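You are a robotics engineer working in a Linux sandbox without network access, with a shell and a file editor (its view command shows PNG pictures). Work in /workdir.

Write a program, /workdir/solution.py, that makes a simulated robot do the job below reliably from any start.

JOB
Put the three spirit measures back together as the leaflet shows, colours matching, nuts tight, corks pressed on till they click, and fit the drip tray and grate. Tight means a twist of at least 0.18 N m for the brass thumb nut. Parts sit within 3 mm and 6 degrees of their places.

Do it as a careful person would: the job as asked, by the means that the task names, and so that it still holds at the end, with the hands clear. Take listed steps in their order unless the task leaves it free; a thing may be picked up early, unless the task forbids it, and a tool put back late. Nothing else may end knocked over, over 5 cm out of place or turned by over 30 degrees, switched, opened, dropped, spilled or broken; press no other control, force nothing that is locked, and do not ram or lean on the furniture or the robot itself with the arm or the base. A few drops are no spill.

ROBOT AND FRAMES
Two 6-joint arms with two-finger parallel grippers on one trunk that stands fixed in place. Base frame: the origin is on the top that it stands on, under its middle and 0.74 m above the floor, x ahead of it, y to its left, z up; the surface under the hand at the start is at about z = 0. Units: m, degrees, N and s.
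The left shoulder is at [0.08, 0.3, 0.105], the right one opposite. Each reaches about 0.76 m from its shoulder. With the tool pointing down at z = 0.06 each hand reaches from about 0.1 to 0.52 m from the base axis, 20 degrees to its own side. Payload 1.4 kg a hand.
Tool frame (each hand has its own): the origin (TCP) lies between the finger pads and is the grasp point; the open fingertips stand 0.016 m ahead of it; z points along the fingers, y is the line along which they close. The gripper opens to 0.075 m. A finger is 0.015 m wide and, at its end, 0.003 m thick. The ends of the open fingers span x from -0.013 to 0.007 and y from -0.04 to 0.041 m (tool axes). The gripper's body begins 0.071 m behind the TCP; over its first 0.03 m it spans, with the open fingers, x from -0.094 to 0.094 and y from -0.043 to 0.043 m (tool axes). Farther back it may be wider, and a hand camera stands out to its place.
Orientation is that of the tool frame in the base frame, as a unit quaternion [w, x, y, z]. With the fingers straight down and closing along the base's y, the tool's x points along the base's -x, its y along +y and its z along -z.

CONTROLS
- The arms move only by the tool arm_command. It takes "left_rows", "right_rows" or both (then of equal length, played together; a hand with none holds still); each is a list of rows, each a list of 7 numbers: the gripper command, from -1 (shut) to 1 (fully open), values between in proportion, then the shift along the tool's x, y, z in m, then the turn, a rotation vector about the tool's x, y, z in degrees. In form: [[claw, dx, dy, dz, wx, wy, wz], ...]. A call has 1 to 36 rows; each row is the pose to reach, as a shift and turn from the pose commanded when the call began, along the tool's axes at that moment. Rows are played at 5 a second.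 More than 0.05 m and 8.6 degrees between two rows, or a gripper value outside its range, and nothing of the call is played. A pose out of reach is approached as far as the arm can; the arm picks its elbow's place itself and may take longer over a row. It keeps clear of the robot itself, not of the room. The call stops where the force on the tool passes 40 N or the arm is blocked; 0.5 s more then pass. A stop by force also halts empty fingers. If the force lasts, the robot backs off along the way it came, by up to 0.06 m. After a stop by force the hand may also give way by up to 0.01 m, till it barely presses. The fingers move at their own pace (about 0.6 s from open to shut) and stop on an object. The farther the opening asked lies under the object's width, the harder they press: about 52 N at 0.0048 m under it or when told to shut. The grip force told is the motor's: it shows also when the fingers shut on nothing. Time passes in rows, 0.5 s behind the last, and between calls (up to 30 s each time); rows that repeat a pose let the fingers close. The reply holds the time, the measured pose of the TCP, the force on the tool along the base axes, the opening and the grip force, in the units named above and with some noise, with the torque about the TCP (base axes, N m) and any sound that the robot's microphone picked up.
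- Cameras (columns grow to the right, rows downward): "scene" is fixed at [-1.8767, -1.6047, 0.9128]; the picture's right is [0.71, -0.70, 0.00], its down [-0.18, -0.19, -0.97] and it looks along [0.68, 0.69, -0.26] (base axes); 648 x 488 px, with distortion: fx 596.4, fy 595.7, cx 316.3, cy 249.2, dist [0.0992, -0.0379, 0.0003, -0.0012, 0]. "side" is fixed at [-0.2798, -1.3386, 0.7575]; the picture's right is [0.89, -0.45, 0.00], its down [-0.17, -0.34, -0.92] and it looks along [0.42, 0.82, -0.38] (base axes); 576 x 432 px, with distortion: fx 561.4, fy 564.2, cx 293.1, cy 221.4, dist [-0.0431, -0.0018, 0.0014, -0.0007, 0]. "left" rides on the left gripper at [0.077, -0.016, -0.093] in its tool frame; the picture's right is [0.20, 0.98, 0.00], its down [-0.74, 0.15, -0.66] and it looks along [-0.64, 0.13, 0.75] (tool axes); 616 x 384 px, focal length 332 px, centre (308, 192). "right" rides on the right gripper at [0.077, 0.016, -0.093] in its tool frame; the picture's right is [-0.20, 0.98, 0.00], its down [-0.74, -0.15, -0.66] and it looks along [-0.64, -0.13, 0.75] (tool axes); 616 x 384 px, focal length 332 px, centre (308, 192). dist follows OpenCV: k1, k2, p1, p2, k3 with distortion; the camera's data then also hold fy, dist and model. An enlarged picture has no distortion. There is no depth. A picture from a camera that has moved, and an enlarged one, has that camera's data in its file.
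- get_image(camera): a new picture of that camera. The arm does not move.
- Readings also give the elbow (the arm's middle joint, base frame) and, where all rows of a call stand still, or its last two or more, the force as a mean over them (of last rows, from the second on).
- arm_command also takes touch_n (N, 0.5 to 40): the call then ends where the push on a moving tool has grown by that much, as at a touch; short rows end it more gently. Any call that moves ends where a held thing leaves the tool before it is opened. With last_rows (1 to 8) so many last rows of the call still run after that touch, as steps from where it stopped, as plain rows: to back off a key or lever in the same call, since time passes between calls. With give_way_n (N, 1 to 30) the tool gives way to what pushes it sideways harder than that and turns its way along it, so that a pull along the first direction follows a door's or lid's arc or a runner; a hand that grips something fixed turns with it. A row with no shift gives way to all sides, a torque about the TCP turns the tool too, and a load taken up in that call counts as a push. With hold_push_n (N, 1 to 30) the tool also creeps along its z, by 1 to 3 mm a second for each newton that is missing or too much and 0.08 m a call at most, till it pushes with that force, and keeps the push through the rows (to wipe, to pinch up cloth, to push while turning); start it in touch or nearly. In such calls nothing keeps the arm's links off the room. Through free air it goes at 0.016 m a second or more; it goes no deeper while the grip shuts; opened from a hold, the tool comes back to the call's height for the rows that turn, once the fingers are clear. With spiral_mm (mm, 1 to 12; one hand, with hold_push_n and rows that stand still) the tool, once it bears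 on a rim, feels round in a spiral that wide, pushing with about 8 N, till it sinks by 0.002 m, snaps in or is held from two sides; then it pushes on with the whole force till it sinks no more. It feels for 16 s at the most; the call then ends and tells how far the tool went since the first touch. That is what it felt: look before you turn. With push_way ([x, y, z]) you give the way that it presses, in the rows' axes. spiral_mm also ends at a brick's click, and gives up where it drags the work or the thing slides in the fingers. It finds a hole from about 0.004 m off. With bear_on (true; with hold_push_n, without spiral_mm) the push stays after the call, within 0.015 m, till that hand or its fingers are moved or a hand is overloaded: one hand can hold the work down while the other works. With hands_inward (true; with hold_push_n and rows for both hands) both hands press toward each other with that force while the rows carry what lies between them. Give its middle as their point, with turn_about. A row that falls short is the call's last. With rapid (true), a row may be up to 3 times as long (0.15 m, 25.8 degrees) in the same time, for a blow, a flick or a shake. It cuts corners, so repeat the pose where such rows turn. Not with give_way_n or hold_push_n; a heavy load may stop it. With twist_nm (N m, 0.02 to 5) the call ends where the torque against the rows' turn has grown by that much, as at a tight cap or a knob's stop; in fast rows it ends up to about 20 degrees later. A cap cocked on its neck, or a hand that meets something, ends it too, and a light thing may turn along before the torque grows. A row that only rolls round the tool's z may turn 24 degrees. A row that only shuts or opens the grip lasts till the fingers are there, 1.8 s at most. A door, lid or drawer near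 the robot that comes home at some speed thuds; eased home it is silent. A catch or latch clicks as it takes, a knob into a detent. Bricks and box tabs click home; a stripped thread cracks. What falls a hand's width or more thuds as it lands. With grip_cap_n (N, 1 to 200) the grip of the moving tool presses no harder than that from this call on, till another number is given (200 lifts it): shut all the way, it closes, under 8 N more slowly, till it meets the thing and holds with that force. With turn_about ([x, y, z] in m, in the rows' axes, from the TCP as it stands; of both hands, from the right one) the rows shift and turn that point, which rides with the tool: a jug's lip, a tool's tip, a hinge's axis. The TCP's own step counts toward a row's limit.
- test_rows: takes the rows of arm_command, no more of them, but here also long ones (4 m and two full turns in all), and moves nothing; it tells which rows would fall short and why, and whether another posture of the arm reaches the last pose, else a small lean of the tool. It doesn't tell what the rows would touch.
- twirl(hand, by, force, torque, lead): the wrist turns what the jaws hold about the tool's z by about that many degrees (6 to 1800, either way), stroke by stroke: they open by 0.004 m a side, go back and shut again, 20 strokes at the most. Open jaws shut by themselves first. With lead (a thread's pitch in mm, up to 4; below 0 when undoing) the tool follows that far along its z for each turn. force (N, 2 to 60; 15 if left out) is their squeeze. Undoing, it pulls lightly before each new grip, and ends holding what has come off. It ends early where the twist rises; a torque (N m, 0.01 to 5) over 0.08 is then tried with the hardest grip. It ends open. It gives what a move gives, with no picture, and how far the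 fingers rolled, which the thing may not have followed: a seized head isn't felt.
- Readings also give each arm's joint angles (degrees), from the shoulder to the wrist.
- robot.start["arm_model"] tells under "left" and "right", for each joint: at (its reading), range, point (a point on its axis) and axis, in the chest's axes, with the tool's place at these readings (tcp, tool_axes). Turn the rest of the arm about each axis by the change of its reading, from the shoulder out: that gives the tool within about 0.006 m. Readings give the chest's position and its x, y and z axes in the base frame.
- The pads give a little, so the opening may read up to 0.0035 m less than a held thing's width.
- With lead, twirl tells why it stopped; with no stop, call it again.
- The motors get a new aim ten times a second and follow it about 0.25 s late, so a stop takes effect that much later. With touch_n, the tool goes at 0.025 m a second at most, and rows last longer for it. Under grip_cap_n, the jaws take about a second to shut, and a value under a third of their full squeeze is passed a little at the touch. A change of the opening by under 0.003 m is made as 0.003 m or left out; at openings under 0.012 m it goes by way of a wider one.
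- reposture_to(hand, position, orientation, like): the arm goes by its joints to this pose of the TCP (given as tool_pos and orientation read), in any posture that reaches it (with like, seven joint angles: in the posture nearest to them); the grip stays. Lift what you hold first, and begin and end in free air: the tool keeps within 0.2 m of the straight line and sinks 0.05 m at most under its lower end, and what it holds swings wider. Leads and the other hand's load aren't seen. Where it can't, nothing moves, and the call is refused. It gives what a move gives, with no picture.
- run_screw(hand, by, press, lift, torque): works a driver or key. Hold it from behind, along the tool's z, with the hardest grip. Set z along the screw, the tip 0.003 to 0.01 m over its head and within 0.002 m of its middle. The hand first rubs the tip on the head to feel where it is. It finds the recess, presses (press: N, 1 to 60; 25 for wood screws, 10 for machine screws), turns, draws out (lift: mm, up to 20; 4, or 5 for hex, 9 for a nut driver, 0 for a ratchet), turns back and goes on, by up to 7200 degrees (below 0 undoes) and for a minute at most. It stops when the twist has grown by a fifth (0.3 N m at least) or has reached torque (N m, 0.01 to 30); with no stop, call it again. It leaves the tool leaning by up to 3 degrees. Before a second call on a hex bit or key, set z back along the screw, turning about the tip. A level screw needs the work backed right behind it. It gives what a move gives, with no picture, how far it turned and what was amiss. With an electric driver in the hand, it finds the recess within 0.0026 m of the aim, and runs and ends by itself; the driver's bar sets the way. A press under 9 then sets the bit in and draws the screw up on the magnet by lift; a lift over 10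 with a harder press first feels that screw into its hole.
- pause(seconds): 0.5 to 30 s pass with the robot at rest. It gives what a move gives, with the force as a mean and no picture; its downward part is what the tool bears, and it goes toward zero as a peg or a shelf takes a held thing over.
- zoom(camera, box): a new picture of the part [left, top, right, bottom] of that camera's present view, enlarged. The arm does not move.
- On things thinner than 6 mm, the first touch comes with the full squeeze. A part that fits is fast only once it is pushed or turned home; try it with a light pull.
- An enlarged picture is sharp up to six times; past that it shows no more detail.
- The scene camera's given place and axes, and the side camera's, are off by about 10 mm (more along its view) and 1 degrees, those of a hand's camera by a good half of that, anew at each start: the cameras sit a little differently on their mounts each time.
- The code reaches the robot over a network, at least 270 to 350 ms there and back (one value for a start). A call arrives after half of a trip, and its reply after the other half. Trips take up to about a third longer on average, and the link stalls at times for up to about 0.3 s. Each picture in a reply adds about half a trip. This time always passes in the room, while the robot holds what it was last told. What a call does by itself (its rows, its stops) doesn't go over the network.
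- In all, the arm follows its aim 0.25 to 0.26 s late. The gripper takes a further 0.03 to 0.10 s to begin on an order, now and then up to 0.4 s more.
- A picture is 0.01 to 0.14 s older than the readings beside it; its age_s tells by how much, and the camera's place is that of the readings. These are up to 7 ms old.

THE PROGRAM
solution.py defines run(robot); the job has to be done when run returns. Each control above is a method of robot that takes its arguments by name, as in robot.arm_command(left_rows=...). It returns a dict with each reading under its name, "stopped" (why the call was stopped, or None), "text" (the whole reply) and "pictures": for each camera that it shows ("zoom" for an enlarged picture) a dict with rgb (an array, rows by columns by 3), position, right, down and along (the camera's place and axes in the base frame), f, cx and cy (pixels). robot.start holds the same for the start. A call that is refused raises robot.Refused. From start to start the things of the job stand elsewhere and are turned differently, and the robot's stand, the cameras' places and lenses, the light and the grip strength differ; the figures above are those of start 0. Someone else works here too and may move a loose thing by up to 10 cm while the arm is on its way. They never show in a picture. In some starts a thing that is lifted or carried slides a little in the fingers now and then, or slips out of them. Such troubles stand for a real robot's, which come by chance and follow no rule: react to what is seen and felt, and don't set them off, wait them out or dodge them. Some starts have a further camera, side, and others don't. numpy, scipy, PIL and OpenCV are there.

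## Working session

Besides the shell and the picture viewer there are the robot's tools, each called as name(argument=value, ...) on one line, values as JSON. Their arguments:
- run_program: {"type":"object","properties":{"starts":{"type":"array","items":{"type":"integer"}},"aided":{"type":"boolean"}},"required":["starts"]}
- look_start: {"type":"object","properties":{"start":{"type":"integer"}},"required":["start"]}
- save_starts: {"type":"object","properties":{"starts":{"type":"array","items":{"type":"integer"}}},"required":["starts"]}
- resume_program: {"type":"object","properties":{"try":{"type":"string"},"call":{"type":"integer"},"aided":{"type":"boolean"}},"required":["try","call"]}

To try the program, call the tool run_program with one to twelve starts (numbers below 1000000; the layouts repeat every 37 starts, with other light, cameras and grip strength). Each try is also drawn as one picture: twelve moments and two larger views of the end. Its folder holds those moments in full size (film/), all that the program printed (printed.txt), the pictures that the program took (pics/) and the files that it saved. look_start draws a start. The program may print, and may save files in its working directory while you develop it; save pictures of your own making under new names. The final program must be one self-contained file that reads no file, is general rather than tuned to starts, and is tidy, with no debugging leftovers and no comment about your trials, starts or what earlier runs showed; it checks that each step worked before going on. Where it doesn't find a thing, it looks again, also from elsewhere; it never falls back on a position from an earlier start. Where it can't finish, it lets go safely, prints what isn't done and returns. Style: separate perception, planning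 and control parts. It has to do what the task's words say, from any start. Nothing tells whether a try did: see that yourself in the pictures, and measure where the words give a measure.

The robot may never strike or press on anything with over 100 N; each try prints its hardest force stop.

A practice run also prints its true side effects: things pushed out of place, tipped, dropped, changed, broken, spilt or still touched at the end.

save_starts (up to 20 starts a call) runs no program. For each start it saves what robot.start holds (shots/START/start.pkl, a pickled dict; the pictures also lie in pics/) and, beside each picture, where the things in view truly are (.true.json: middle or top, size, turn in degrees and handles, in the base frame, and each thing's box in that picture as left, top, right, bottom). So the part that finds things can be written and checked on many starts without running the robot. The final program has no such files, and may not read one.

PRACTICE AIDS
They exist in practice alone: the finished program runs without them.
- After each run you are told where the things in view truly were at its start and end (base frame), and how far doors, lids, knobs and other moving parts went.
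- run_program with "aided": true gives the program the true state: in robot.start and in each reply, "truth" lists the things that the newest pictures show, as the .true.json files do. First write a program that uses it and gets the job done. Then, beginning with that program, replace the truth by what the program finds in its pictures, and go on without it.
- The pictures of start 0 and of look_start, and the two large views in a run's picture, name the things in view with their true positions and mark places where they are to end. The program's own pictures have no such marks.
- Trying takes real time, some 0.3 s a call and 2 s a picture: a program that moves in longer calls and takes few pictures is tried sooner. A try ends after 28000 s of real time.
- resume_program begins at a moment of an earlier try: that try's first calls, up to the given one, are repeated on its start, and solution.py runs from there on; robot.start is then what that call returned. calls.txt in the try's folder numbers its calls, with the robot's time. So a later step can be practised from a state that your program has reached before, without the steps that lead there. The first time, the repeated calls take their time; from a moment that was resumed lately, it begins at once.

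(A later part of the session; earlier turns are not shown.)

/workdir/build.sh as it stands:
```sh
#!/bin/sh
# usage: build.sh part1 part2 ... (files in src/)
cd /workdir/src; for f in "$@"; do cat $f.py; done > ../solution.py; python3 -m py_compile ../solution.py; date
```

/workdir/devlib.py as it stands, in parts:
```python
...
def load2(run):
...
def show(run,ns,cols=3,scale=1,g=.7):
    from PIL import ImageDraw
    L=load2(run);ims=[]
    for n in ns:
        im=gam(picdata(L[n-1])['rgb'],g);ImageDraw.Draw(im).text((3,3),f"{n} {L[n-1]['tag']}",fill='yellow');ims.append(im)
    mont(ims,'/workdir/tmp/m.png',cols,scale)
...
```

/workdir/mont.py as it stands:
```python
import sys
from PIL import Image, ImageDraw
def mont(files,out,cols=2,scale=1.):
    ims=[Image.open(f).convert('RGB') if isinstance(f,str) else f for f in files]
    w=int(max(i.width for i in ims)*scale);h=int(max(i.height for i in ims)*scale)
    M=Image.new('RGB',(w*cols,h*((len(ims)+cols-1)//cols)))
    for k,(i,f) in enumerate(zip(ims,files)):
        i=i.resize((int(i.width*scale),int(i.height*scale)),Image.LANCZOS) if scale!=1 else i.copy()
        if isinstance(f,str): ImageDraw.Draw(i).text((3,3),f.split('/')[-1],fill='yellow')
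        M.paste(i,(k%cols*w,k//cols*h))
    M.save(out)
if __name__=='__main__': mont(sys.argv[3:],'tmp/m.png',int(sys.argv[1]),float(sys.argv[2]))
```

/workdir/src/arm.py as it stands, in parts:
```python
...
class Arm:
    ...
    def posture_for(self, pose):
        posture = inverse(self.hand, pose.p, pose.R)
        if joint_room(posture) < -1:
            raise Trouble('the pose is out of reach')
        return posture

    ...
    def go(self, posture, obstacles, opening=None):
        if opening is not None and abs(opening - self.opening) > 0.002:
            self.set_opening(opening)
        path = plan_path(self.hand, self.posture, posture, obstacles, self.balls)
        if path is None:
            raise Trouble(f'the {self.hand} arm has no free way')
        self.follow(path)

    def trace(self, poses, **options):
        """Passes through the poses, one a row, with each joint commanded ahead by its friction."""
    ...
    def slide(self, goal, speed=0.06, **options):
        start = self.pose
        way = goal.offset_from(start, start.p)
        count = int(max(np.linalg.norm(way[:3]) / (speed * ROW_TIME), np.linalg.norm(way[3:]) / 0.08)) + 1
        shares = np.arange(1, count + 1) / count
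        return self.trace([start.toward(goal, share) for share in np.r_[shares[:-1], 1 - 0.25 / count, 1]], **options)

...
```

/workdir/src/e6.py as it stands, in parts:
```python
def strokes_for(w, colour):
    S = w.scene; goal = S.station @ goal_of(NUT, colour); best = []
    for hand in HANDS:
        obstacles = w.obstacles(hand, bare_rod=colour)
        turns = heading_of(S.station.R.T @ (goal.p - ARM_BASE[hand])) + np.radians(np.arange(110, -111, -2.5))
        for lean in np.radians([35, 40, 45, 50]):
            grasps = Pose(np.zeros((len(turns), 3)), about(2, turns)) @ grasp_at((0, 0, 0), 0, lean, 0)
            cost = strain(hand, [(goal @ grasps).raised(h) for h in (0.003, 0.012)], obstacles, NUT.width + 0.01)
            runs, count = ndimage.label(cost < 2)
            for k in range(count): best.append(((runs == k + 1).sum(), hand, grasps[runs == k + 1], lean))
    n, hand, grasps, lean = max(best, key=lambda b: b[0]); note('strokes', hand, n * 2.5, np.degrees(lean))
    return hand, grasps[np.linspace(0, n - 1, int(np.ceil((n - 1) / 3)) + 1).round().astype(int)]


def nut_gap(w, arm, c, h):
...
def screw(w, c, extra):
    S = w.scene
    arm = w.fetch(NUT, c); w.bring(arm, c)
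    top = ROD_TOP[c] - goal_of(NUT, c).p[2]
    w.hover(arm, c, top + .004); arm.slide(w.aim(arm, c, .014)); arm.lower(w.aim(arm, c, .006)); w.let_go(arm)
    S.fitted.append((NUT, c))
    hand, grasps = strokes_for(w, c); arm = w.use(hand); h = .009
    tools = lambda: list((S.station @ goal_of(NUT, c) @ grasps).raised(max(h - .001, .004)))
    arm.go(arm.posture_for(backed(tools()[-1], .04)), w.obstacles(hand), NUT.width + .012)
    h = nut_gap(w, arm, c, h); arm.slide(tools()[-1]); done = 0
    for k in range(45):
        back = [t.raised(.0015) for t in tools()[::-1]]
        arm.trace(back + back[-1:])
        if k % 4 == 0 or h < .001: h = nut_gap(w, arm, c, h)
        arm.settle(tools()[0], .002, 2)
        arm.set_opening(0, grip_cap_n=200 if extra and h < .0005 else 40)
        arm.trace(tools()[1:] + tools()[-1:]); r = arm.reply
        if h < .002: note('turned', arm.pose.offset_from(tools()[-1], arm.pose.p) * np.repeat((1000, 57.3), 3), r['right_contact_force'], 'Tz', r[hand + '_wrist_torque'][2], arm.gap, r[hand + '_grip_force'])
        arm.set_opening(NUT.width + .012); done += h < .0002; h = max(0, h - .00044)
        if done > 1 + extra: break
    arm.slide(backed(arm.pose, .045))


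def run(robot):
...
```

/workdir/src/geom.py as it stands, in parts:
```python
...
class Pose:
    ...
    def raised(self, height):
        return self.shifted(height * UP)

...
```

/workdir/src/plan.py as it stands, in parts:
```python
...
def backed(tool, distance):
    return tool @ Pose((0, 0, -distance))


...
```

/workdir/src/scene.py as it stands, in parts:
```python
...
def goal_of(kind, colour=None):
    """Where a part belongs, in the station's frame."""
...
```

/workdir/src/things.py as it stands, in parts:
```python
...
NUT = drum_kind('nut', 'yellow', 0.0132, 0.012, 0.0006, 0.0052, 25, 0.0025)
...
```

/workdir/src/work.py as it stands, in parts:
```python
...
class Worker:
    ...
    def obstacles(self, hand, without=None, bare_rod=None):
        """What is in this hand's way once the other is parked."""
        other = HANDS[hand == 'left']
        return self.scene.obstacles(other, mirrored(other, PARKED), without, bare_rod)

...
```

```bash
cd /workdir; cat src/find.py; cat devlib.py tmp/rp.py tmp/sc.py tmp/a.py tmp/mk.py
```

```text
# ---------------------------------------------------------------- perception: finding things on the table
# A tint is log(red / green) and log(blue / green); pictures carry it as the difference from the table's.

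GREY = np.array([0.17, 0.11])
HUES = {'red': (-19, 15), 'orange': (-49, -19), 'tan': (-67, -49), 'yellow': (-105, -67),
        'green': (-165, -125), 'blue': (105, 155)}
BAND_TINTS = {'red': unit([1.1, 0.0]), 'green': unit([-0.56, -0.42]), 'yellow': unit([0.37, -0.97])}
OPAQUE = [RING, FLOAT, NUT, CORK, *HEADS.values()]
RESTING = np.array([0.01, 0.01, 0.004, 0.015, 0.015, 0.25])      # how far a part may lie from where it was spotted


def tint_of(rgb):
    tone = np.log(cv2.GaussianBlur(np.asarray(rgb, np.float32), (0, 0), 1.0) + 5)
    return tone[..., 0:3:2] - tone[..., 1:2]


def table_tint(rgb):
    """The commonest greenish tint of a picture."""
    tints, middle = tint_of(rgb).reshape(-1, 2), np.array([-0.14, -0.12], np.float32)
    for radius in (0.12, 0.09, 0.06):
        middle = np.median(tints[np.linalg.norm(tints - middle, axis=1) < radius], axis=0)
    return middle


def bare_mask(picture):
    return (np.linalg.norm(picture.tint, axis=2) < 0.085) & (picture.blocked == 0)


def has_colour(tints, colour):
    red, blue = np.moveaxis(tints - GREY, -1, 0)
    hue, (low, high) = np.degrees(np.arctan2(blue, red)), HUES[colour]
    return (hue > low) & (hue <= high) & (np.hypot(red, blue) > (0.33 if colour == 'green' else 0.2))


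def disc(radius):
    return cv2.getStructuringElement(cv2.MORPH_ELLIPSE, (2 * radius + 1, 2 * radius + 1))


class Part:
    """A part as it was seen; the larger 'trust', the better the sighting; 'sure' after a close look."""

    def __init__(self, kind, pose, trust=1.0):
        self.kind, self.pose, self.trust, self.sure = kind, pose, trust, False

    @property
    def middle(self):
        return self.pose @ self.kind.middle

    @property
    def upright(self):
        return abs(self.pose.R[2, 2]) > 0.7

    def at_rest(self):
        """The same part in the nearest way of resting on a level top."""
        rest = max(self.kind.rests, key=lambda rest: -abs(rest.R[2, 2] - self.pose.R[2, 2]))
        if self.kind.round:
            yaw = 0.0 if self.upright else heading_of(self.pose.R[:, 2])
        else:
            yaw = heading_of(self.pose.R[:, 0])
        R = about(2, yaw) @ rest.R
        return Part(self.kind, Pose(self.middle - R @ self.kind.middle, R), self.trust)


def relatives(kind):
    """The kinds that this one may be mistaken for from afar."""
    if kind in TUBES.values():
        return list(TUBES.values())
    return [other for other in OPAQUE + [TRAY, GRATE] if other.colour == kind.colour]


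def within_reach(point):
    return 0.06 < min(np.linalg.norm((point - base)[:2]) for base in ARM_BASE.values()) < 0.72


def turned_about(pose, pivot, degrees):
    return [pose.nudged(np.r_[0, 0, 0, 0, 0, np.radians(turn)], pivot) for turn in degrees]


def resting(rest, point, yaw=0.0):
    return Pose((point[0], point[1], 0), about(2, yaw)) @ rest


def resting_at(picture, pixel, kind, rest, yaw=0.0):
    """The pose of a part on the table whose middle shows at that pixel."""
    return resting(rest, picture.on_level(pixel, (rest @ kind.middle)[2]), yaw)


def ways_to_rest(kind, step=np.pi / 6):
    """Each rest with the yaws that look different."""
    lying = [(rest, np.arange(0, 2 * np.pi, step) if abs(rest.R[2, 2]) < 0.5 else [0.0]) for rest in kind.rests]
    return [(rest, yaw) for rest, yaws in lying for yaw in yaws]


def tints_at(picture, points):
    """The tints at those of the points that show."""
    pixels = picture.project(points)
    return picture.sample(picture.tint, pixels[None])[0][picture.shows(pixels)]


def band_share(picture, kind, pose):
    """From 0 to 1: how clearly the near side of a tube shows bands of its colour in their places."""
    around = heading_of(pose.inv() @ picture.camera.p) + np.linspace(-1.0, 1.0, 11)
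    ring = np.c_[np.cos(around), np.sin(around), 0 * around] * kind.half_size[0]
    shares = []
    for z in (np.mean(BAND), kind.height - np.mean(BAND)):
        band, below, above = (tints_at(picture, pose @ (ring + (z + dz) * UP)) for dz in (0, -0.008, 0.008))
        if min(len(band), len(below), len(above)) > 2:
            contrast = np.median(band, axis=0) - np.median(np.vstack([below, above]), axis=0)
            shares.append(np.clip((3 * contrast @ BAND_TINTS[kind.colour] - 2 * np.linalg.norm(contrast)) / 0.06, 0, 1))
    return np.mean(shares) if shares else 0.0


def colour_share(picture, kind, pose):
    """From 0 to 1: how much of an opaque part shows its colour."""
    tints = tints_at(picture, pose @ (kind.middle + (kind.hull - kind.middle) * (0.8, 0.8, 0.5)))
    return min(1.0, has_colour(tints, kind.colour).mean() / 0.6) if len(tints) else 0.0


def outline_mask(picture, kind, pose, grow=0.0):
    """The pixels that a part covers, when it is grown on all sides."""
    pixels = picture.project(pose @ (kind.hull + grow * unit(kind.hull - kind.middle) + grow * np.sign(kind.hull) * (not kind.round)))
    mask = np.zeros_like(picture.blocked)
    cv2.fillConvexPoly(mask, cv2.convexHull(pixels.clip(-2e4, 2e4).round().astype(np.int32)), 1)
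    return (mask > 0) & (picture.blocked == 0)


def lies_free(picture, kind, pose):
    """From 0 to 1: whether there is table round the part, and whether that shows through it if it is a tube."""
    inside, off_table = outline_mask(picture, kind, pose), np.linalg.norm(picture.tint, axis=2)
    rim = outline_mask(picture, kind, pose, 0.012) & ~outline_mask(picture, kind, pose, 0.004)
    if not inside.any() or not rim.any():
        return 0.0
    clear = np.mean(off_table[inside] < 0.1)
    return np.clip(min(np.mean(off_table[rim] < 0.085) - 0.5, clear - 0.2 if kind in TUBES.values() else 0.7 - clear) / 0.3, 0, 1)


def likeness(picture, kind, fit):
    """From 0 to 1: how well the fitted part agrees with the picture in edges and in colour."""
    if fit.count < 12 or kind.colour is None:
        return fit.support * (fit.count >= 12)
    return fit.support * (0.5 + 0.5 * (band_share if kind in TUBES.values() else colour_share)(picture, kind, fit.pose))


def fit_part(picture, kind, pose, reach, spread=RESTING, turns=(0,)):
    middle = pose @ kind.middle
    fit = fit_shape([picture], kind.shape, pose, spread, middle, reach, turned_about(pose, middle, turns), blur=0.0012)
    return Part(kind, fit.pose, likeness(picture, kind, fit))


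def identify(picture, part):
    """The kind and pose that explain a close picture of a spotted part best."""
    def attempts(kind, rest):
        if not kind.round:
            return [fit_part(picture, kind, part.pose, 0.025, turns=range(-6, 7, 2))]
        lying = abs(rest.R[2, 2]) < 0.5
        return [fit_part(picture, kind, resting(rest, part.middle, yaw), 0.02 + kind.height / 4, turns=range(-40, 41, 10) if lying else (0,))
                for yaw in np.arange(4 if lying else 1) * np.pi / 2]

    options = [option for kind in relatives(part.kind) for option in attempts(kind, kind.rests[kind is CORK])]
    if max(option.trust for option in options) < 0.72:
        options += [option for kind in relatives(part.kind) for rest in kind.rests if rest is not kind.rests[kind is CORK]
                    for option in attempts(kind, rest)]
    return max(options, key=lambda option: option.trust).at_rest()


def opaque_parts(picture):
    """The coloured parts that lie free in the picture, told apart by hue and outline."""
    bare, found = bare_mask(picture), []
    for colour in HUES:
        mask = cv2.morphologyEx(has_colour(picture.tint, colour).astype(np.uint8), cv2.MORPH_OPEN, disc(1))
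        for contour in cv2.findContours(mask, cv2.RETR_EXTERNAL, cv2.CHAIN_APPROX_NONE)[0]:
            outline = cv2.convexHull(contour)[:, 0].astype(np.float32)
            moments = cv2.moments(outline)
            if moments['m00'] < 40:
                continue
            pixel = np.array([moments['m10'], moments['m01']]) / moments['m00']
            outward = unit(contour[:, 0] - pixel)
            around = contour[:, 0] + 5 * outward
            if picture.ray(pixel)[2] > -0.3 or picture.shows(around).mean() < 0.8:
                continue
            if picture.sample(bare.astype(np.uint8), around[None]).mean() < 0.4:
                continue
            options = []
            for kind in (kind for kind in OPAQUE if kind.colour == colour):
                for rest, yaw in ways_to_rest(kind):
                    pose = resting_at(picture, pixel, kind, rest, yaw)
                    model = cv2.convexHull(picture.project(pose @ kind.hull).astype(np.float32))
                    shared = cv2.intersectConvexConvex(outline, model)[0]
                    overlap = shared / (moments['m00'] + cv2.contourArea(model) - shared)
                    usual = rest is kind.rests[kind is CORK]
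                    options.append(Part(kind, pose, overlap - 0.08 * (not usual)))
            found.append(max(options, key=lambda part: part.trust))
    return [part for part in found if part.trust > 0.62 and within_reach(part.middle)]


def tube_parts(picture):
    """The tubes in the picture: fine lines on the table that fit a tube's outline and bands."""
    detail = np.linalg.norm(cv2.GaussianBlur(picture.tone, (0, 0), 0.6) - cv2.GaussianBlur(picture.tone, (0, 0), 2.5), axis=2)
    solid = ((np.linalg.norm(picture.tint, axis=2) > 0.1) | (picture.blocked > 0)).astype(np.uint8)
    free = cv2.dilate(cv2.morphologyEx(solid, cv2.MORPH_OPEN, disc(4)), disc(5)) == 0
    if not free.any():
        return []
    size = 0.012 * picture.f / picture.camera.p[2]
    lines = cv2.GaussianBlur(np.minimum(detail - np.median(detail[free]), 0.04) * free, (0, 0), size)
    v, u = np.nonzero((lines == cv2.dilate(lines, disc(int(size)))) & (lines > 0.004))
    found = []
    for pixel in np.c_[u, v][np.argsort(-lines[v, u])][:8]:
        if picture.ray(pixel)[2] < -0.4 and within_reach(picture.on_level(pixel, 0.03)):
            options = [fit_part(picture, kind, resting_at(picture, pixel, kind, Pose()), 0.025) for kind in TUBES.values()]
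            found.append(max(options, key=lambda part: part.trust))
            found[-1].trust *= lies_free(picture, found[-1].kind, found[-1].pose)
    return [part for part in found if part.trust > 0.2]


class Ground:
    """The table from above, put together from pictures: where it was seen bare, and where only covered."""

    def __init__(self, pictures, frame, low, high, step):
        self.frame, self.low, self.step = frame, np.array(low), step
        x, y = np.meshgrid(np.arange(low[0], high[0], step), np.arange(low[1], high[1], step), indexing='ij')
        self.points = frame @ np.stack([x, y, 0 * x], axis=-1)
        self.bare, self.grey, self.seen = np.zeros((3,) + x.shape, bool)
        for picture in pictures:
            pixels = picture.project(self.points)
            shown, tint = picture.shows(pixels), picture.sample(picture.tint, pixels)
            self.seen |= shown
            self.bare |= shown & (np.linalg.norm(tint, axis=2) < 0.085)
            self.grey |= shown & (np.linalg.norm(tint - GREY, axis=2) < 0.14)
        self.grey &= ~self.bare

    def cells(self, points):
        index = np.round(((self.frame.inv() @ points)[..., :2] - self.low) / self.step).astype(int)
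        return tuple(np.moveaxis(np.clip(index, 0, np.subtract(self.bare.shape, 1)), -1, 0))

    def near(self, point, radius):
        return np.linalg.norm(self.points[..., :2] - point[:2], axis=2) < radius

    def slabs(self, half_size, count):
        """The likeliest poses of a grey rectangle that has bare table round it, the best first."""
        margin = int((np.hypot(*half_size) + 0.03) / self.step)
        x, y = np.mgrid[-margin:margin + 1, -margin:margin + 1] * self.step
        grey, bare = self.grey.astype(np.float32), self.bare.astype(np.float32)
        yaws, scores = np.radians(np.arange(0, 180, 4)), []
        for yaw in yaws:
            out = np.maximum(np.abs(x * np.cos(yaw) + y * np.sin(yaw)) - half_size[0],
                             np.abs(y * np.cos(yaw) - x * np.sin(yaw)) - half_size[1])
            inside, rim = ((mask / mask.sum()).astype(np.float32) for mask in (out < -0.006, (out > 0.004) & (out < 0.022)))
            scores.append(np.minimum(cv2.filter2D(grey - bare, -1, inside), cv2.filter2D(bare - grey, -1, rim) + 0.15))
        best, poses = np.max(scores, axis=0), []
        for base in ARM_BASE.values():
            best[self.near(base, 0.09)] = -1
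        while len(poses) < count and best.max() > 0.3:
            cell = np.unravel_index(best.argmax(), best.shape)
            poses.append(Pose(self.points[cell], about(2, yaws[np.argmax([score[cell] for score in scores])])))
            best[self.near(self.points[cell], 0.1)] = -1
        return poses


def clearest(pictures, points, count):
    """The pictures that show the points best."""
    def merit(picture):
        return picture.shows(picture.project(points)).mean() - 0.5 * np.linalg.norm(picture.camera.p - points.mean(0))
    return sorted(pictures, key=merit, reverse=True)[:count]


def ground_of(pictures):
    return Ground(pictures, Pose(), (-0.3, -0.85), (0.85, 0.85), 0.005)


def find_station(pictures):
    """How well the station fits one hand's pictures, and its pose in them."""
    middle, half = np.add(PLATE_LOW, PLATE_HIGH) / 2 * (1, 1, 0), np.subtract(PLATE_HIGH, PLATE_LOW)[:2] / 2
    shape, found = base_shape(), [(0.0, None)]
    for slab in ground_of(pictures).slabs(half, 2):
        for pose in turned_about(slab @ Pose(-middle), slab.p, (0, 180)):
            for picture in clearest(pictures, pose @ shape.rows[::20, :3], 2):
                fit = fit_shape([picture], shape, pose, [0.03, 0.03, 0.02, 0.06, 0.06, 0.3], reach=0.04, blur=0.006,
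                                starts=turned_about(pose, slab.p, range(-20, 21, 4)))
                found.append((fit.support * min(1, fit.count / 400), fit.pose))
    return max(found, key=lambda pair: pair[0])


def long_parts(pictures):
    """The tray and the grate, as far as the pictures show them."""
    found = []
    for slab in ground_of(pictures).slabs((0.025, 0.108), 4):
        for picture in clearest(pictures, slab @ (TRAY.cells * (1.3, 1.1, 1)), 2):
            part = max((fit_part(picture, kind, slab, 0.02, turns=range(-8, 9, 2)) for kind in (TRAY, GRATE)),
                       key=lambda part: part.trust)
            shown = picture.shows(picture.project(part.pose @ part.kind.cells)).mean()
            part.trust *= shown * lies_free(picture, part.kind, part.pose)
            found.append(part)
    return [part for part in found if part.trust > 0.45]


class Room:
    """What stands on and behind the table besides the job's things, as a field of distances.

    Whatever hides the table is taken to rise steeply from its front edge; behind the table stands the wall."""

    STEP, STEEPNESS, LOW_THING = 0.01, 3.3, 0.03

    def __init__(self, pictures, station, parts):
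        self.ground = ground = Ground(pictures, station, (-0.9, -1.1), (0.7, 1.2), self.STEP)
        covers = [part.pose @ part.kind.cells for part in parts]
        covers.append(station @ np.mgrid[-0.1:0.09:0.02, -0.14:0.15:0.02, 0:1].reshape(3, -1).T)
        known = np.zeros_like(ground.bare)
        known[ground.cells(np.vstack(covers))] = True
        clear = ndimage.binary_opening(ground.bare, disc(1)) | ndimage.binary_dilation(known, disc(3))
        for point in (np.zeros(3), *ARM_BASE.values()):
            clear |= ground.near(point, 0.13)
        row = np.arange(len(clear))[:, None]
        last_clear = np.maximum.accumulate(np.where(clear, row, -1), axis=0)
        height = np.where(last_clear < 0, 0, (row - last_clear) * self.STEP * self.STEEPNESS)
        self.height = np.maximum(ndimage.grey_opening(height, size=(1, 6)), height.clip(None, self.LOW_THING))
        back = last_clear[-1]
        self.height[int(np.median(back[back > np.percentile(back, 90) - 8])):] = 1
        free = (np.arange(70) + 0.5) * self.STEP > self.height[..., None]
        self.field = ((ndimage.distance_transform_edt(free) - 0.7) * self.STEP).astype(np.float32)

    def distance(self, points):
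        cells = (self.ground.frame.inv() @ points - (*self.ground.low, self.STEP / 2)) / self.STEP
        return ndimage.map_coordinates(self.field, cells.T, order=1, mode='nearest')
import json,pickle,glob,sys,os
import numpy as np
from PIL import Image
from mont import mont
np.set_printoptions(precision=4,suppress=True,linewidth=170)
def loadpic(path):
    path=path[:-4] if path.endswith('.png') else path
    d=json.load(open(path+'.json')); d['rgb']=np.array(Image.open(path+'.png').convert('RGB')); return d
def ortho(M):
    U,_,V=np.linalg.svd(M); return U@V
def overlay(pic,items,k=1):
    import cv2
    im=np.clip((pic.rgb/255.)**.7*255,0,255).astype(np.uint8); im=cv2.resize(im,None,fx=k,fy=k,interpolation=cv2.INTER_CUBIC)
    im[cv2.resize(pic.blocked,im.shape[1::-1],interpolation=cv2.INTER_NEAREST)>0,2]+=25
    for n,(shape,pose) in enumerate(items):
        idx,pts,px,nr=pic.view_of(shape,pose)
        for u,v in (px+.5)*k-.5: im[max(0,int(round(v))):int(round(v))+1+(k>1),max(0,int(round(u))):int(round(u))+1+(k>1)]=[(255,0,255),(0,255,255),(255,255,0)][n%3]
    return Image.fromarray(im)
def loadlog(run):
    L=pickle.load(open(run+'/log.pkl','rb'))
    for e in L:
        for k,p in e['pics'].items(): p['file']=f"{run}/c{e['n']:04d}.png"
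    return L
def picdata(e):
    p=dict(list(e['pics'].values())[0]); p['rgb']=np.array(Image.open(p['file']).convert('RGB')); return p
def load2(run):
    "log written by src/log.py; entries get n (1-based) and their picture's file"
    D=pickle.load(open(run+'/log.pkl','rb'));F=sorted((f for f in glob.glob(run+'/pics/*.png') if not os.path.basename(f).startswith('000_')),key=lambda f:int(os.path.basename(f).split('_')[0]))
    last=D['start'];F=F[len(F)-sum(len(e.get('pics',{})) for e in D['log']):] if not D.get('partial') else F;base=D.get('base',0)
    for n,e in enumerate(D['log']):
        e['n']=n+1+base
        for k,p in e.get('pics',{}).items(): p['file']=F.pop(0)
        if 'left_tool_pos' in e.get('out',{}): last=e['out']
        e['last']=last
    return [None]*base+D['log']
def gam(a,g=.7): return Image.fromarray(((np.asarray(a)/255.)**g*255).astype(np.uint8))
def show(run,ns,cols=3,scale=1,g=.7):
    from PIL import ImageDraw
    L=load2(run);ims=[]
    for n in ns:
        im=gam(picdata(L[n-1])['rgb'],g);ImageDraw.Draw(im).text((3,3),f"{n} {L[n-1]['tag']}",fill='yellow');ims.append(im)
    mont(ims,'/workdir/tmp/m.png',cols,scale)
def libs(names='head geom coll track things calib find scene plan arm work'):
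    ns={'note':lambda *a:None}
    for f in names.split(): exec(compile(open(f'/workdir/src/{f}.py').read(),f'/workdir/src/{f}.py','exec'),ns)
    return ns
"replay helpers: pic(run,n) -> Picture with camera; scene_at(run,n)"
from sc import *
import functools
@functools.lru_cache(None)
def LOG(run): return load2('/workdir/runs/'+run)
def pic(run,n):
    e=LOG(run)[n-1];v=e['view'];p=Picture(picdata(e),Pose(*v['cam']));p.hand=v['hand'];p.reading=v['reading'];p.tint=tint_of(p.rgb)-v['tint'];p.blocked=cv2.imdecode(v['blocked'],0);p.gap=v['gap']
    p.tool=p.camera@Pose(*v['mount']).inv();p.held=v['held'] and Part(KN[v['held'][0]],Pose(*v['held'][1:]))
    S=p.scene=Scene();S.calibration.state=v['state'].copy();S.calibration.covariance=v['cov'].copy();S.calibration.mounts[p.hand]=Pose(*v['mount'])
    return p
class U(pickle.Unpickler):
    def persistent_load(s,k):
        if k[0]=='kind': return KN[k[1]]
        if k[0]=='room': u=U(open(s.folder+'/room.pkl','rb'));return u.load()
        return globals()[k[1]] if k[0]=='class' else None
def state(run,n):
    u=U(open(f'/workdir/runs/{run}/state_{n}.pkl','rb'));u.folder='/workdir/runs/'+run;return u.load()
import sys;sys.path.insert(0,'/workdir');sys.path.insert(0,'/workdir/tmp')
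from devlib import *
globals().update(libs(os.environ.get('LIBS','head geom coll track things calib find scene plan arm work')))
KN={k.name:k for k in NEEDED}
def scenes():
    for run,d in pickle.load(open('/workdir/tmp/scenes.pkl','rb')).items():
        S=Scene();S.calibration.state[:3]=d['station'];S.loose=[Part(KN[n],Pose(p,R),t) for n,p,R,t in d['loose'] if t>.23]
        R=S.room=Room.__new__(Room);R.field=d['field'];R.height=d['height'];R.ground=Ground.__new__(Ground);R.ground.__dict__.update(d['ground']);R.ground.frame=Pose(*d['frame'])
        W=Worker.__new__(Worker);W.scene=S
        yield run[-7:],S,W
from sc import *
import time
only=sys.argv[1:]
for run,S,W in scenes():
    out=[];t0=time.time()
    for kind,c in [(k,c) for k in (RING,FLOAT,TUBES,HEADS,NUT,CORK) for c in COLOURS]+[(TRAY,None),(GRATE,None)]:
        kind=kind[c] if isinstance(kind,dict) else kind
        ps=sorted([p for p in S.loose if p.kind is kind],key=lambda p:np.linalg.norm(p.middle-S.station.p))
        if ps:
            if not only or kind.name.split()[-1] in only:
                m=plan_move(S,ps[0],c,W.obstacles)
                out.append(kind.name.split()[-1]+(':NONE%s'%ps[0].middle[:2].round(2) if m is None else ':%s%.1f/%d%s'%(m.hand[0],m.cost,round(np.degrees(lean_of(m.grasp))),'R' if m.relay else '')))
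            S.loose.remove(ps[0])
        S.fitted.append((kind,c))
    print(run,S.calibration.state[:3].round(2),'%.0fs'%(time.time()-t0),' '.join(out))
from sv import *
import time
Ss={}
for run in RUNS:
    cal,P=survey(run);S=Scene();S.calibration=cal
    F={h:find_station([p for p in P if p.hand==h]) for h in HANDS};h0=max(F,key=lambda h:F[h][0]);cal.place_station(F[h0][1])
    for h in sorted(HANDS,key=lambda h:h!=h0):
        for p in clearest([p for p in P if p.hand==h],cal.station@base_shape().rows[::20,:3],2):
            cal.moved(h,.1);S.correct([p]);S.locate_station([p])
    S.correct(P);S.take_in(P);R=Room(P,cal.station,S.loose);g=R.ground
    Ss[run]=dict(station=cal.state[:3].copy(),loose=[(p.kind.name,p.pose.p,p.pose.R,p.trust) for p in S.loose],field=R.field,height=R.height,ground={k:v for k,v in g.__dict__.items() if k!='frame'},frame=(g.frame.p,g.frame.R))
pickle.dump(Ss,open('tmp/scenes.pkl','wb'))
```

```bash
cd /workdir; python3 - <<'E'
s=open('src/e6.py').read()
s=s.replace("""    n, hand, grasps, lean = max(best, key=lambda b: b[0]); note""","""    n, hand, grasps, lean = max(best, key=lambda b: b[0] - 5 * b[3] + 4 * (b[1] == 'right')); note""")
s=s.replace("""    arm.go(arm.posture_for(backed(tools()[-1], .04)), w.obstacles(hand), NUT.width + .012)
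    h = nut_gap(w, arm, c, h); arm.slide(tools()[-1]); done = 0
    for k in range(45):
        back = [t.raised(.0015) for t in tools()[::-1]]
""","""    mid = len(grasps) // 2
    arm.go(arm.posture_for(backed(tools()[mid], .04)), w.obstacles(hand), NUT.width + .012)
    h = nut_gap(w, arm, c, h); arm.slide(tools()[mid]); done = 0
    for k in range(45):
        back = [t.raised(.0015) for t in tools()[::-1]][0 if k else -mid:]
""")
s=s.replace("r['right_contact_force']","r[hand + '_contact_force']")
s=s.replace("""    arm.slide(backed(arm.pose, .045))

""","""    arm.trace([t.raised(.0015) for t in tools()[::-1]][:mid + 1]); arm.slide(backed(arm.pose, .04))

""")
open('src/e6.py','w').write(s)
E
./build.sh head geom coll track things calib find scene plan arm work e6 log
```

```text
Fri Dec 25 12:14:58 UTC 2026
```

resume_program(try="014_start0", call=469, aided=true)

```text
start 0: the program crashed; ended at 830 s after 31 calls; force stops 0; side effects: none; picture: runs/019_start0/film.png
truly, at the start (base frame, m): orange seal ring middle [0.464, -0.259, 0.004], turned 13.0 degrees; blue float middle [0.318, 0.267, 0.009], turned 101.0 degrees; red-banded sight tube middle [0.137, -0.072, 0.028], turned 174.0 degrees; red measure head middle [0.365, -0.374, 0.01], turned -139.0 degrees; orange seal ring middle [0.479, -0.179, 0.004], turned 2.0 degrees; blue float middle [0.245, 0.231, 0.009], turned 172.0 degrees; green-banded sight tube middle [0.517, -0.114, 0.035], turned 93.0 degrees; green measure head middle [0.166, -0.251, 0.01], turned -82.0 degrees; orange seal ring middle [0.247, 0.303, 0.004], turned 6.0 degrees; blue float middle [0.435, 0.158, 0.009], turned 101.0 degrees; yellow-banded sight tube middle [0.312, 0.049, 0.045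], turned 178.0 degrees; yellow measure head middle [0.18, -0.139, 0.01], turned -108.0 degrees; black drip tray middle [0.569, 0.113, 0.009], turned 59.0 degrees; steel drip grate middle [0.473, -0.464, 0.013], turned -106.0 degrees; brass thumb nut middle [0.159, -0.384, 0.006], turned -69.0 degrees; bottle cork middle [0.365, 0.036, 0.012], turned 90.0 degrees
truly, at the end (base frame, m): orange seal ring middle [0.345, -0.15, 0.082], turned -97.0 degrees; blue float middle [0.346, -0.235, 0.103], turned 40.0 degrees; red-banded sight tube middle [0.345, -0.065, 0.113], turned -125.0 degrees; red measure head middle [0.344, -0.065, 0.144], turned -149.0 degrees; orange seal ring middle [0.345, -0.065, 0.082], turned -107.0 degrees; blue float middle [0.345, -0.15, 0.103], turned 129.0 degrees; green-banded sight tube middle [0.346, -0.15, 0.12], turned 44.0 degrees; green measure head middle [0.345, -0.149, 0.158], turned -21.0 degrees; orange seal ring middle [0.345, -0.235, 0.082], turned 64.0 degrees; blue float middle [0.346, -0.065, 0.103], turned 121.0 degrees; yellow-banded sight tube middle [0.346, -0.235, 0.13], turned -172.0 degrees; yellow measure head middle [0.345, -0.235, 0.178], turned -97.0 degrees; black drip tray middle [0.569, 0.113, 0.009], turned 59.0 degrees; steel drip grate middle [0.473, -0.464, 0.013], turned -106.0 degrees; brass thumb nut middle [0.345, -0.065, 0.167], turned 92.0 degrees; bottle cork middle [0.365, 0.036, 0.012], turned 90.0 degrees
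 473 inspect nut -> nut [ 0.149 -0.386  0.009] [0. 0. 1.] 0.62
 473 move nut right cost 1.49 lean 25.0 None
 476 take nut right [-0.9  1.7  0.7] 0.71
 484 gripped 0.026 24.7 [-0.33  -0.9    0.141]
 486 held nut [-0.6  0.4  1.1] [ 0.38  -0.639 -0.696] 0.77 183 gap 0.026
 486 bring 0.5
 488 held nut [ 0.247  0.085 -0.278] [ 0.043 -0.051 -0.077] 0.77 181 gap 0.026
 489 station right doubt [1.9 1.9 2.2] shift [ 1.3  1.3 -1.2  0.   0.1  0.3] 0.63 975
 490 hover 0.039 [ 0.2 -1.6 -5.1] [-0.8, -1.4, -0.4]
 499 strokes left 137.5 50.0
Traceback (most recent call last):
  File "solution.py", line 2060, in run
    try: _run(r)
         ~~~~^^^
  File "solution.py", line 1996, in run
    screw(w, 'red', 4); keep(w, 'nut red')
    ~~~~~^^^^^^^^^^^^^
  File "solution.py", line 1974, in screw
    mid = len(grasps) // 2
          ~~~^^^^^^^^
TypeError: object of type 'Pose' has no len()
```

```bash
cd /workdir; sed -i 's/mid = len(grasps) \/\/ 2/mid = len(grasps.p) \/\/ 2/' src/e6.py; python3 - <<'E'
s=open('/workdir/src/e6.py').read()
s=s.replace("tools = lambda: list((S.station @ goal_of(NUT, c) @ grasps).raised(max(h - .001, .004)))","tools = lambda: [(S.station @ goal_of(NUT, c) @ grasps[i]).raised(max(h - .001, .004)) for i in range(len(grasps.p))]")
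open('/workdir/src/e6.py','w').write(s)
E
./build.sh head geom coll track things calib find scene plan arm work e6 log; cat fake.py | head -50
```

```text
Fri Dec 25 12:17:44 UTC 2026
"kinematic stand-in for the robot, to catch slips before a real run"
import pickle,sys,os,json,numpy as np
ns={};exec(compile(open('/workdir/solution.py').read(),'/workdir/solution.py','exec'),ns)
class Fake:
    class Refused(Exception): pass
    def __init__(s,start):
        s.start=pickle.load(open(f'/workdir/shots/{start}/start.pkl','rb'))
        s.start['truth']=json.load(open(f'/workdir/shots/{start}/pics/000_side.true.json'))['things']
        s.o={k:v for k,v in s.start.items() if k!='pictures'};s.o['text']='';s.t=0;s.pics=0
        s.T={h:ns['Pose'](s.o[h+'_tool_pos'],ns['Rotation'].from_quat(s.o[h+'_orientation'],scalar_first=True).as_matrix()) for h in('left','right')}
    def put(s,h,T):
        s.T[h]=T;s.o[h+'_tool_pos']=T.p;s.o[h+'_orientation']=ns['Rotation'].from_matrix(T.R).as_quat(scalar_first=True)
        q=np.degrees(ns['inverse'](h,T.p,T.R));k=ns['side_of'](h);s.o[h+'_joint angles']=[k*q[0],q[1],0,q[2]+90,q[3],90-k*q[4],k*q[5]]
    def arm_command(s,**k):
        for h in('left','right'):
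            if h+'_rows' in k:
                r=np.array(k[h+'_rows']);assert np.isfinite(r).all() and len(r)<=36
                P=[ns['Pose']()]+[ns['Pose'](x[1:4],ns['turn_by'](np.radians(x[4:]))) for x in r]
                for a,b in zip(P,P[1:]):
                    x=b.offset_from(a,a.p);assert np.linalg.norm(x[:3])<.05 and np.degrees(np.linalg.norm(x[3:]))<8.6,x
                s.put(h,s.T[h]@P[-1]);n=len(r);s.o[h+'_finger_gap']=(r[-1,0]+1)*.0375
        s.t+=n*.2+.8;return dict(s.o,pictures={})
    def reposture_to(s,**k): return dict(s.o,pictures={})
    def pause(s,**k): return dict(s.o,pictures={})
    def get_image(s,camera): s.pics+=1;return dict(text='',pictures={camera:s.start['pictures'][camera]})
    def zoom(s,camera,box): s.pics+=1;return dict(text='',pictures={'zoom':s.start['pictures'][camera]})
os.chdir('/workdir/tmp');f=Fake(sys.argv[1])
if len(sys.argv)>2: ns['Calibration'].learn=lambda *a:None
ns['run'](f);print(f.t,f.pics)
```

resume_program(try="014_start0", call=469, aided=true)

```text
start 0: the program crashed; ended at 1091 s after 128 calls; force stops 0; side effects: none; picture: runs/020_start0/film.png
truly, at the start (base frame, m): orange seal ring middle [0.464, -0.259, 0.004], turned 13.0 degrees; blue float middle [0.318, 0.267, 0.009], turned 101.0 degrees; red-banded sight tube middle [0.137, -0.072, 0.028], turned 174.0 degrees; red measure head middle [0.365, -0.374, 0.01], turned -139.0 degrees; orange seal ring middle [0.479, -0.179, 0.004], turned 2.0 degrees; blue float middle [0.245, 0.231, 0.009], turned 172.0 degrees; green-banded sight tube middle [0.517, -0.114, 0.035], turned 93.0 degrees; green measure head middle [0.166, -0.251, 0.01], turned -82.0 degrees; orange seal ring middle [0.247, 0.303, 0.004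], turned 6.0 degrees; blue float middle [0.435, 0.158, 0.009], turned 101.0 degrees; yellow-banded sight tube middle [0.312, 0.049, 0.045], turned 178.0 degrees; yellow measure head middle [0.18, -0.139, 0.01], turned -108.0 degrees; black drip tray middle [0.569, 0.113, 0.009], turned 59.0 degrees; steel drip grate middle [0.473, -0.464, 0.013], turned -106.0 degrees; brass thumb nut middle [0.159, -0.384, 0.006], turned -69.0 degrees; bottle cork middle [0.365, 0.036, 0.012], turned 90.0 degrees
truly, at the end (base frame, m): orange seal ring middle [0.345, -0.15, 0.082], turned -97.0 degrees; blue float middle [0.346, -0.235, 0.103], turned 40.0 degrees; red-banded sight tube middle [0.345, -0.066, 0.113], turned -128.0 degrees; red measure head middle [0.344, -0.065, 0.144], turned -153.0 degrees; orange seal ring middle [0.345, -0.065, 0.082], turned -108.0 degrees; blue float middle [0.345, -0.15, 0.103], turned 129.0 degrees; green-banded sight tube middle [0.346, -0.15, 0.12], turned 44.0 degrees; green measure head middle [0.345, -0.149, 0.158], turned -21.0 degrees; orange seal ring middle [0.345, -0.235, 0.082], turned 64.0 degrees; blue float middle [0.346, -0.065, 0.103], turned 121.0 degrees; yellow-banded sight tube middle [0.346, -0.235, 0.13], turned -172.0 degrees; yellow measure head middle [0.345, -0.235, 0.178], turned -97.0 degrees; black drip tray middle [0.569, 0.113, 0.009], turned 59.0 degrees; steel drip grate middle [0.473, -0.464, 0.013], turned -106.0 degrees; brass thumb nut middle [0.345, -0.065, 0.16], turned 66.0 degrees; bottle cork middle [0.365, 0.036, 0.012], turned 90.0 degrees
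.  2.5] shift [-0.193  0.165 -0.009 -0.001 -0.041  0.052] 0.56 275
 578    gap 0.00 [-1.1 -0.9  0.1] 0.61 [([0.345, -0.065, 0.16], 81.0, 0)]
 580 turned [-0.191  0.759 -0.623  0.817  0.25   0.703] [-4.4, 0.7, -2.1] Tz 0.17 0.0255 52.2
 583 station left doubt [1.8 2.  2.4] shift [-0.165  0.287  0.215 -0.013 -0.057  0.063] 0.57 280
 583    gap 0.06 [-1.3 -0.4  0.1] 0.6 [([0.345, -0.065, 0.16], 67.0, 0)]
 585 turned [ 0.   1.7 -1.1  0.9  0.1  0.6] [-5.6, 1.7, -2.0] Tz 0.19 0.0258 52.2
 588 station left doubt [1.8 2.  2.4] shift [-0.093 -0.01  -0.111 -0.03  -0.053  0.059] 0.56 276
 588    gap 0.01 [-1.6 -0.5  0.1] 0.6 [([0.345, -0.065, 0.16], 67.0, 0)]
 590 turned [ 0.4  2.1 -1.8  0.8 -0.2  0.8] [-5.0, 1.0, -0.9] Tz 0.15 0.0258 51.8
 593 station left doubt [1.8 2.  2.4] shift [-0.238  0.403  0.203  0.101  0.01  -0.034] 0.59 277
 593    gap -0.07 [-0.363 -0.046 -0.136] 0.62 [([0.345, -0.065, 0.16], 66.0, 0)]
   #595 stopped in row 9 (left hand): the held thing left the tool; the commanded pose is now the measured one
 595 turned [-15.7 -17.7  11.6   1.1  -0.6  75.1] [0.0, -0.1, 1.0] Tz -0.03 0.0 40.3
REFUSED arm_command row 1 steps farther than a row can; nothing moved
Traceback (most recent call last):
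  File "solution.py", line 2060, in run
    try: _run(r)
         ~~~~^^^
  File "solution.py", line 1996, in run
    screw(w, 'red', 4); keep(w, 'nut red')
    ~~~~~^^^^^^^^^^^^^
  File "solution.py", line 1979, in screw
    arm.trace(back + back[-1:])
    ~~~~~~~~~^^^^^^^^^^^^^^^^^^
  File "solution.py", line 1565, in trace
    return self.play(commands, **options)
           ~~~~~~~~~^^^^^^^^^^^^^^^^^^^^^
  File "solution.py", line 1532, in play
    reply = self.call('arm_command', **{self.hand + '_rows': np.array(rows).tolist()}, **options)
  File "solution.py", line 1515, in call
    self.reply = getattr(self.robot, name)(**arguments)
                 ~~~~~~~~~~~~~~~~~~~~~~~~~^^^^^^^^^^^^^
  File "solution.py", line 2014, in call
    try: o=getattr(s.r,name)(**k)
           ~~~~~~~~~~~~~~~~~^^^^^
Refused: row 1 steps farther than a row can; nothing moved
```

```bash
cd /workdir; grep -v station runs/020_start0/printed.txt | cut -c1-170 | head -80; python3 - <<'E'
from devlib import *
L=load2('runs/020_start0')
ns=[e['n'] for e in L if e and e.get('pics')]
print(ns)
show('runs/020_start0',[ns[5],ns[6],ns[-3],ns[-1]],2,1)
E
```

```text
 473 inspect nut -> nut [ 0.15  -0.386  0.008] [0. 0. 1.] 0.63
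 473 move nut right cost 1.49 lean 25.0 None
 476 take nut right [-1.3  1.   1. ] 0.69
 484 gripped 0.0258 25.3 [-0.1 -0.5  1.1]
 486 held nut [ 0.116  0.294 -0.115] [ 0.329 -0.519 -0.577] 0.77 184 gap 0.0258
 486 bring 0.5
 488 held nut [ 0.301  0.078 -0.367] [ 0.085  0.078 -0.147] 0.75 181 gap 0.0258
 490 hover 0.039 [-0.6 -2.  -2.1] [1.2, 0.8, 0.5]
 499 strokes left 137.5 50.0
 503    gap 8.15 [-1.5  1.5  8.2] 0.68 [([0.345, -0.065, 0.167], 96.0, 0)]
 506    gap 7.78 [-3.4 -1.6  7.7] 0.61 [([0.345, -0.065, 0.167], 96.0, 0)]
 524    gap 5.94 [-3.4 -1.5  5.8] 0.61 [([0.345, -0.065, 0.165], -99.0, 0)]
 541    gap 4.05 [-3.3 -1.5  3.9] 0.63 [([0.345, -0.065, 0.164], 81.0, 0)]
 558    gap 2.16 [-3.3 -1.3  2.2] 0.61 [([0.345, -0.065, 0.162], -99.0, 0)]
 564 turned [-0.7 -0.1 -1.4  0.4 -0.2 -0.6] [-6.1, 1.7, -2.8] Tz -0.02 0.0242 35.2
 568 turned [-1.  -0.2 -1.8  0.4 -0.3 -0.2] [-4.4, 0.9, -2.6] Tz 0.07 0.0242 35.0
 571    gap 0.45 [-2.4 -1.2  0.4] 0.65 [([0.345, -0.065, 0.16], -144.0, 0)]
 575 turned [-1.4 -0.6 -4.   0.6 -0.3 -0.6] [-8.2, 2.0, -0.7] Tz 0.17 0.0239 52.1
 578    gap 0.00 [-1.1 -0.9  0.1] 0.61 [([0.345, -0.065, 0.16], 81.0, 0)]
 580 turned [-0.191  0.759 -0.623  0.817  0.25   0.703] [-4.4, 0.7, -2.1] Tz 0.17 0.0255 52.2
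 583    gap 0.06 [-1.3 -0.4  0.1] 0.6 [([0.345, -0.065, 0.16], 67.0, 0)]
 585 turned [ 0.   1.7 -1.1  0.9  0.1  0.6] [-5.6, 1.7, -2.0] Tz 0.19 0.0258 52.2
 588    gap 0.01 [-1.6 -0.5  0.1] 0.6 [([0.345, -0.065, 0.16], 67.0, 0)]
 590 turned [ 0.4  2.1 -1.8  0.8 -0.2  0.8] [-5.0, 1.0, -0.9] Tz 0.15 0.0258 51.8
 593    gap -0.07 [-0.363 -0.046 -0.136] 0.62 [([0.345, -0.065, 0.16], 66.0, 0)]
   #595 stopped in row 9 (left hand): the held thing left the tool; the commanded pose is now the measured one
 595 turned [-15.7 -17.7  11.6   1.1  -0.6  75.1] [0.0, -0.1, 1.0] Tz -0.03 0.0 40.3
REFUSED arm_command row 1 steps farther than a row can; nothing moved
Traceback (most recent call last):
  File "solution.py", line 2060, in run
    try: _run(r)
         ~~~~^^^
  File "solution.py", line 1996, in run
    screw(w, 'red', 4); keep(w, 'nut red')
    ~~~~~^^^^^^^^^^^^^
  File "solution.py", line 1979, in screw
    arm.trace(back + back[-1:])
    ~~~~~~~~~^^^^^^^^^^^^^^^^^^
  File "solution.py", line 1565, in trace
    return self.play(commands, **options)
           ~~~~~~~~~^^^^^^^^^^^^^^^^^^^^^
  File "solution.py", line 1532, in play
    reply = self.call('arm_command', **{self.hand + '_rows': np.array(rows).tolist()}, **options)
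  File "solution.py", line 1515, in call
    self.reply = getattr(self.robot, name)(**arguments)
                 ~~~~~~~~~~~~~~~~~~~~~~~~~^^^^^^^^^^^^^
  File "solution.py", line 2014, in call
    try: o=getattr(s.r,name)(**k)
           ~~~~~~~~~~~~~~~~~^^^^^
Refused: row 1 steps farther than a row can; nothing moved
[472, 473, 476, 486, 488, 489, 503, 506, 524, 541, 558, 571, 578, 583, 588, 593]
```

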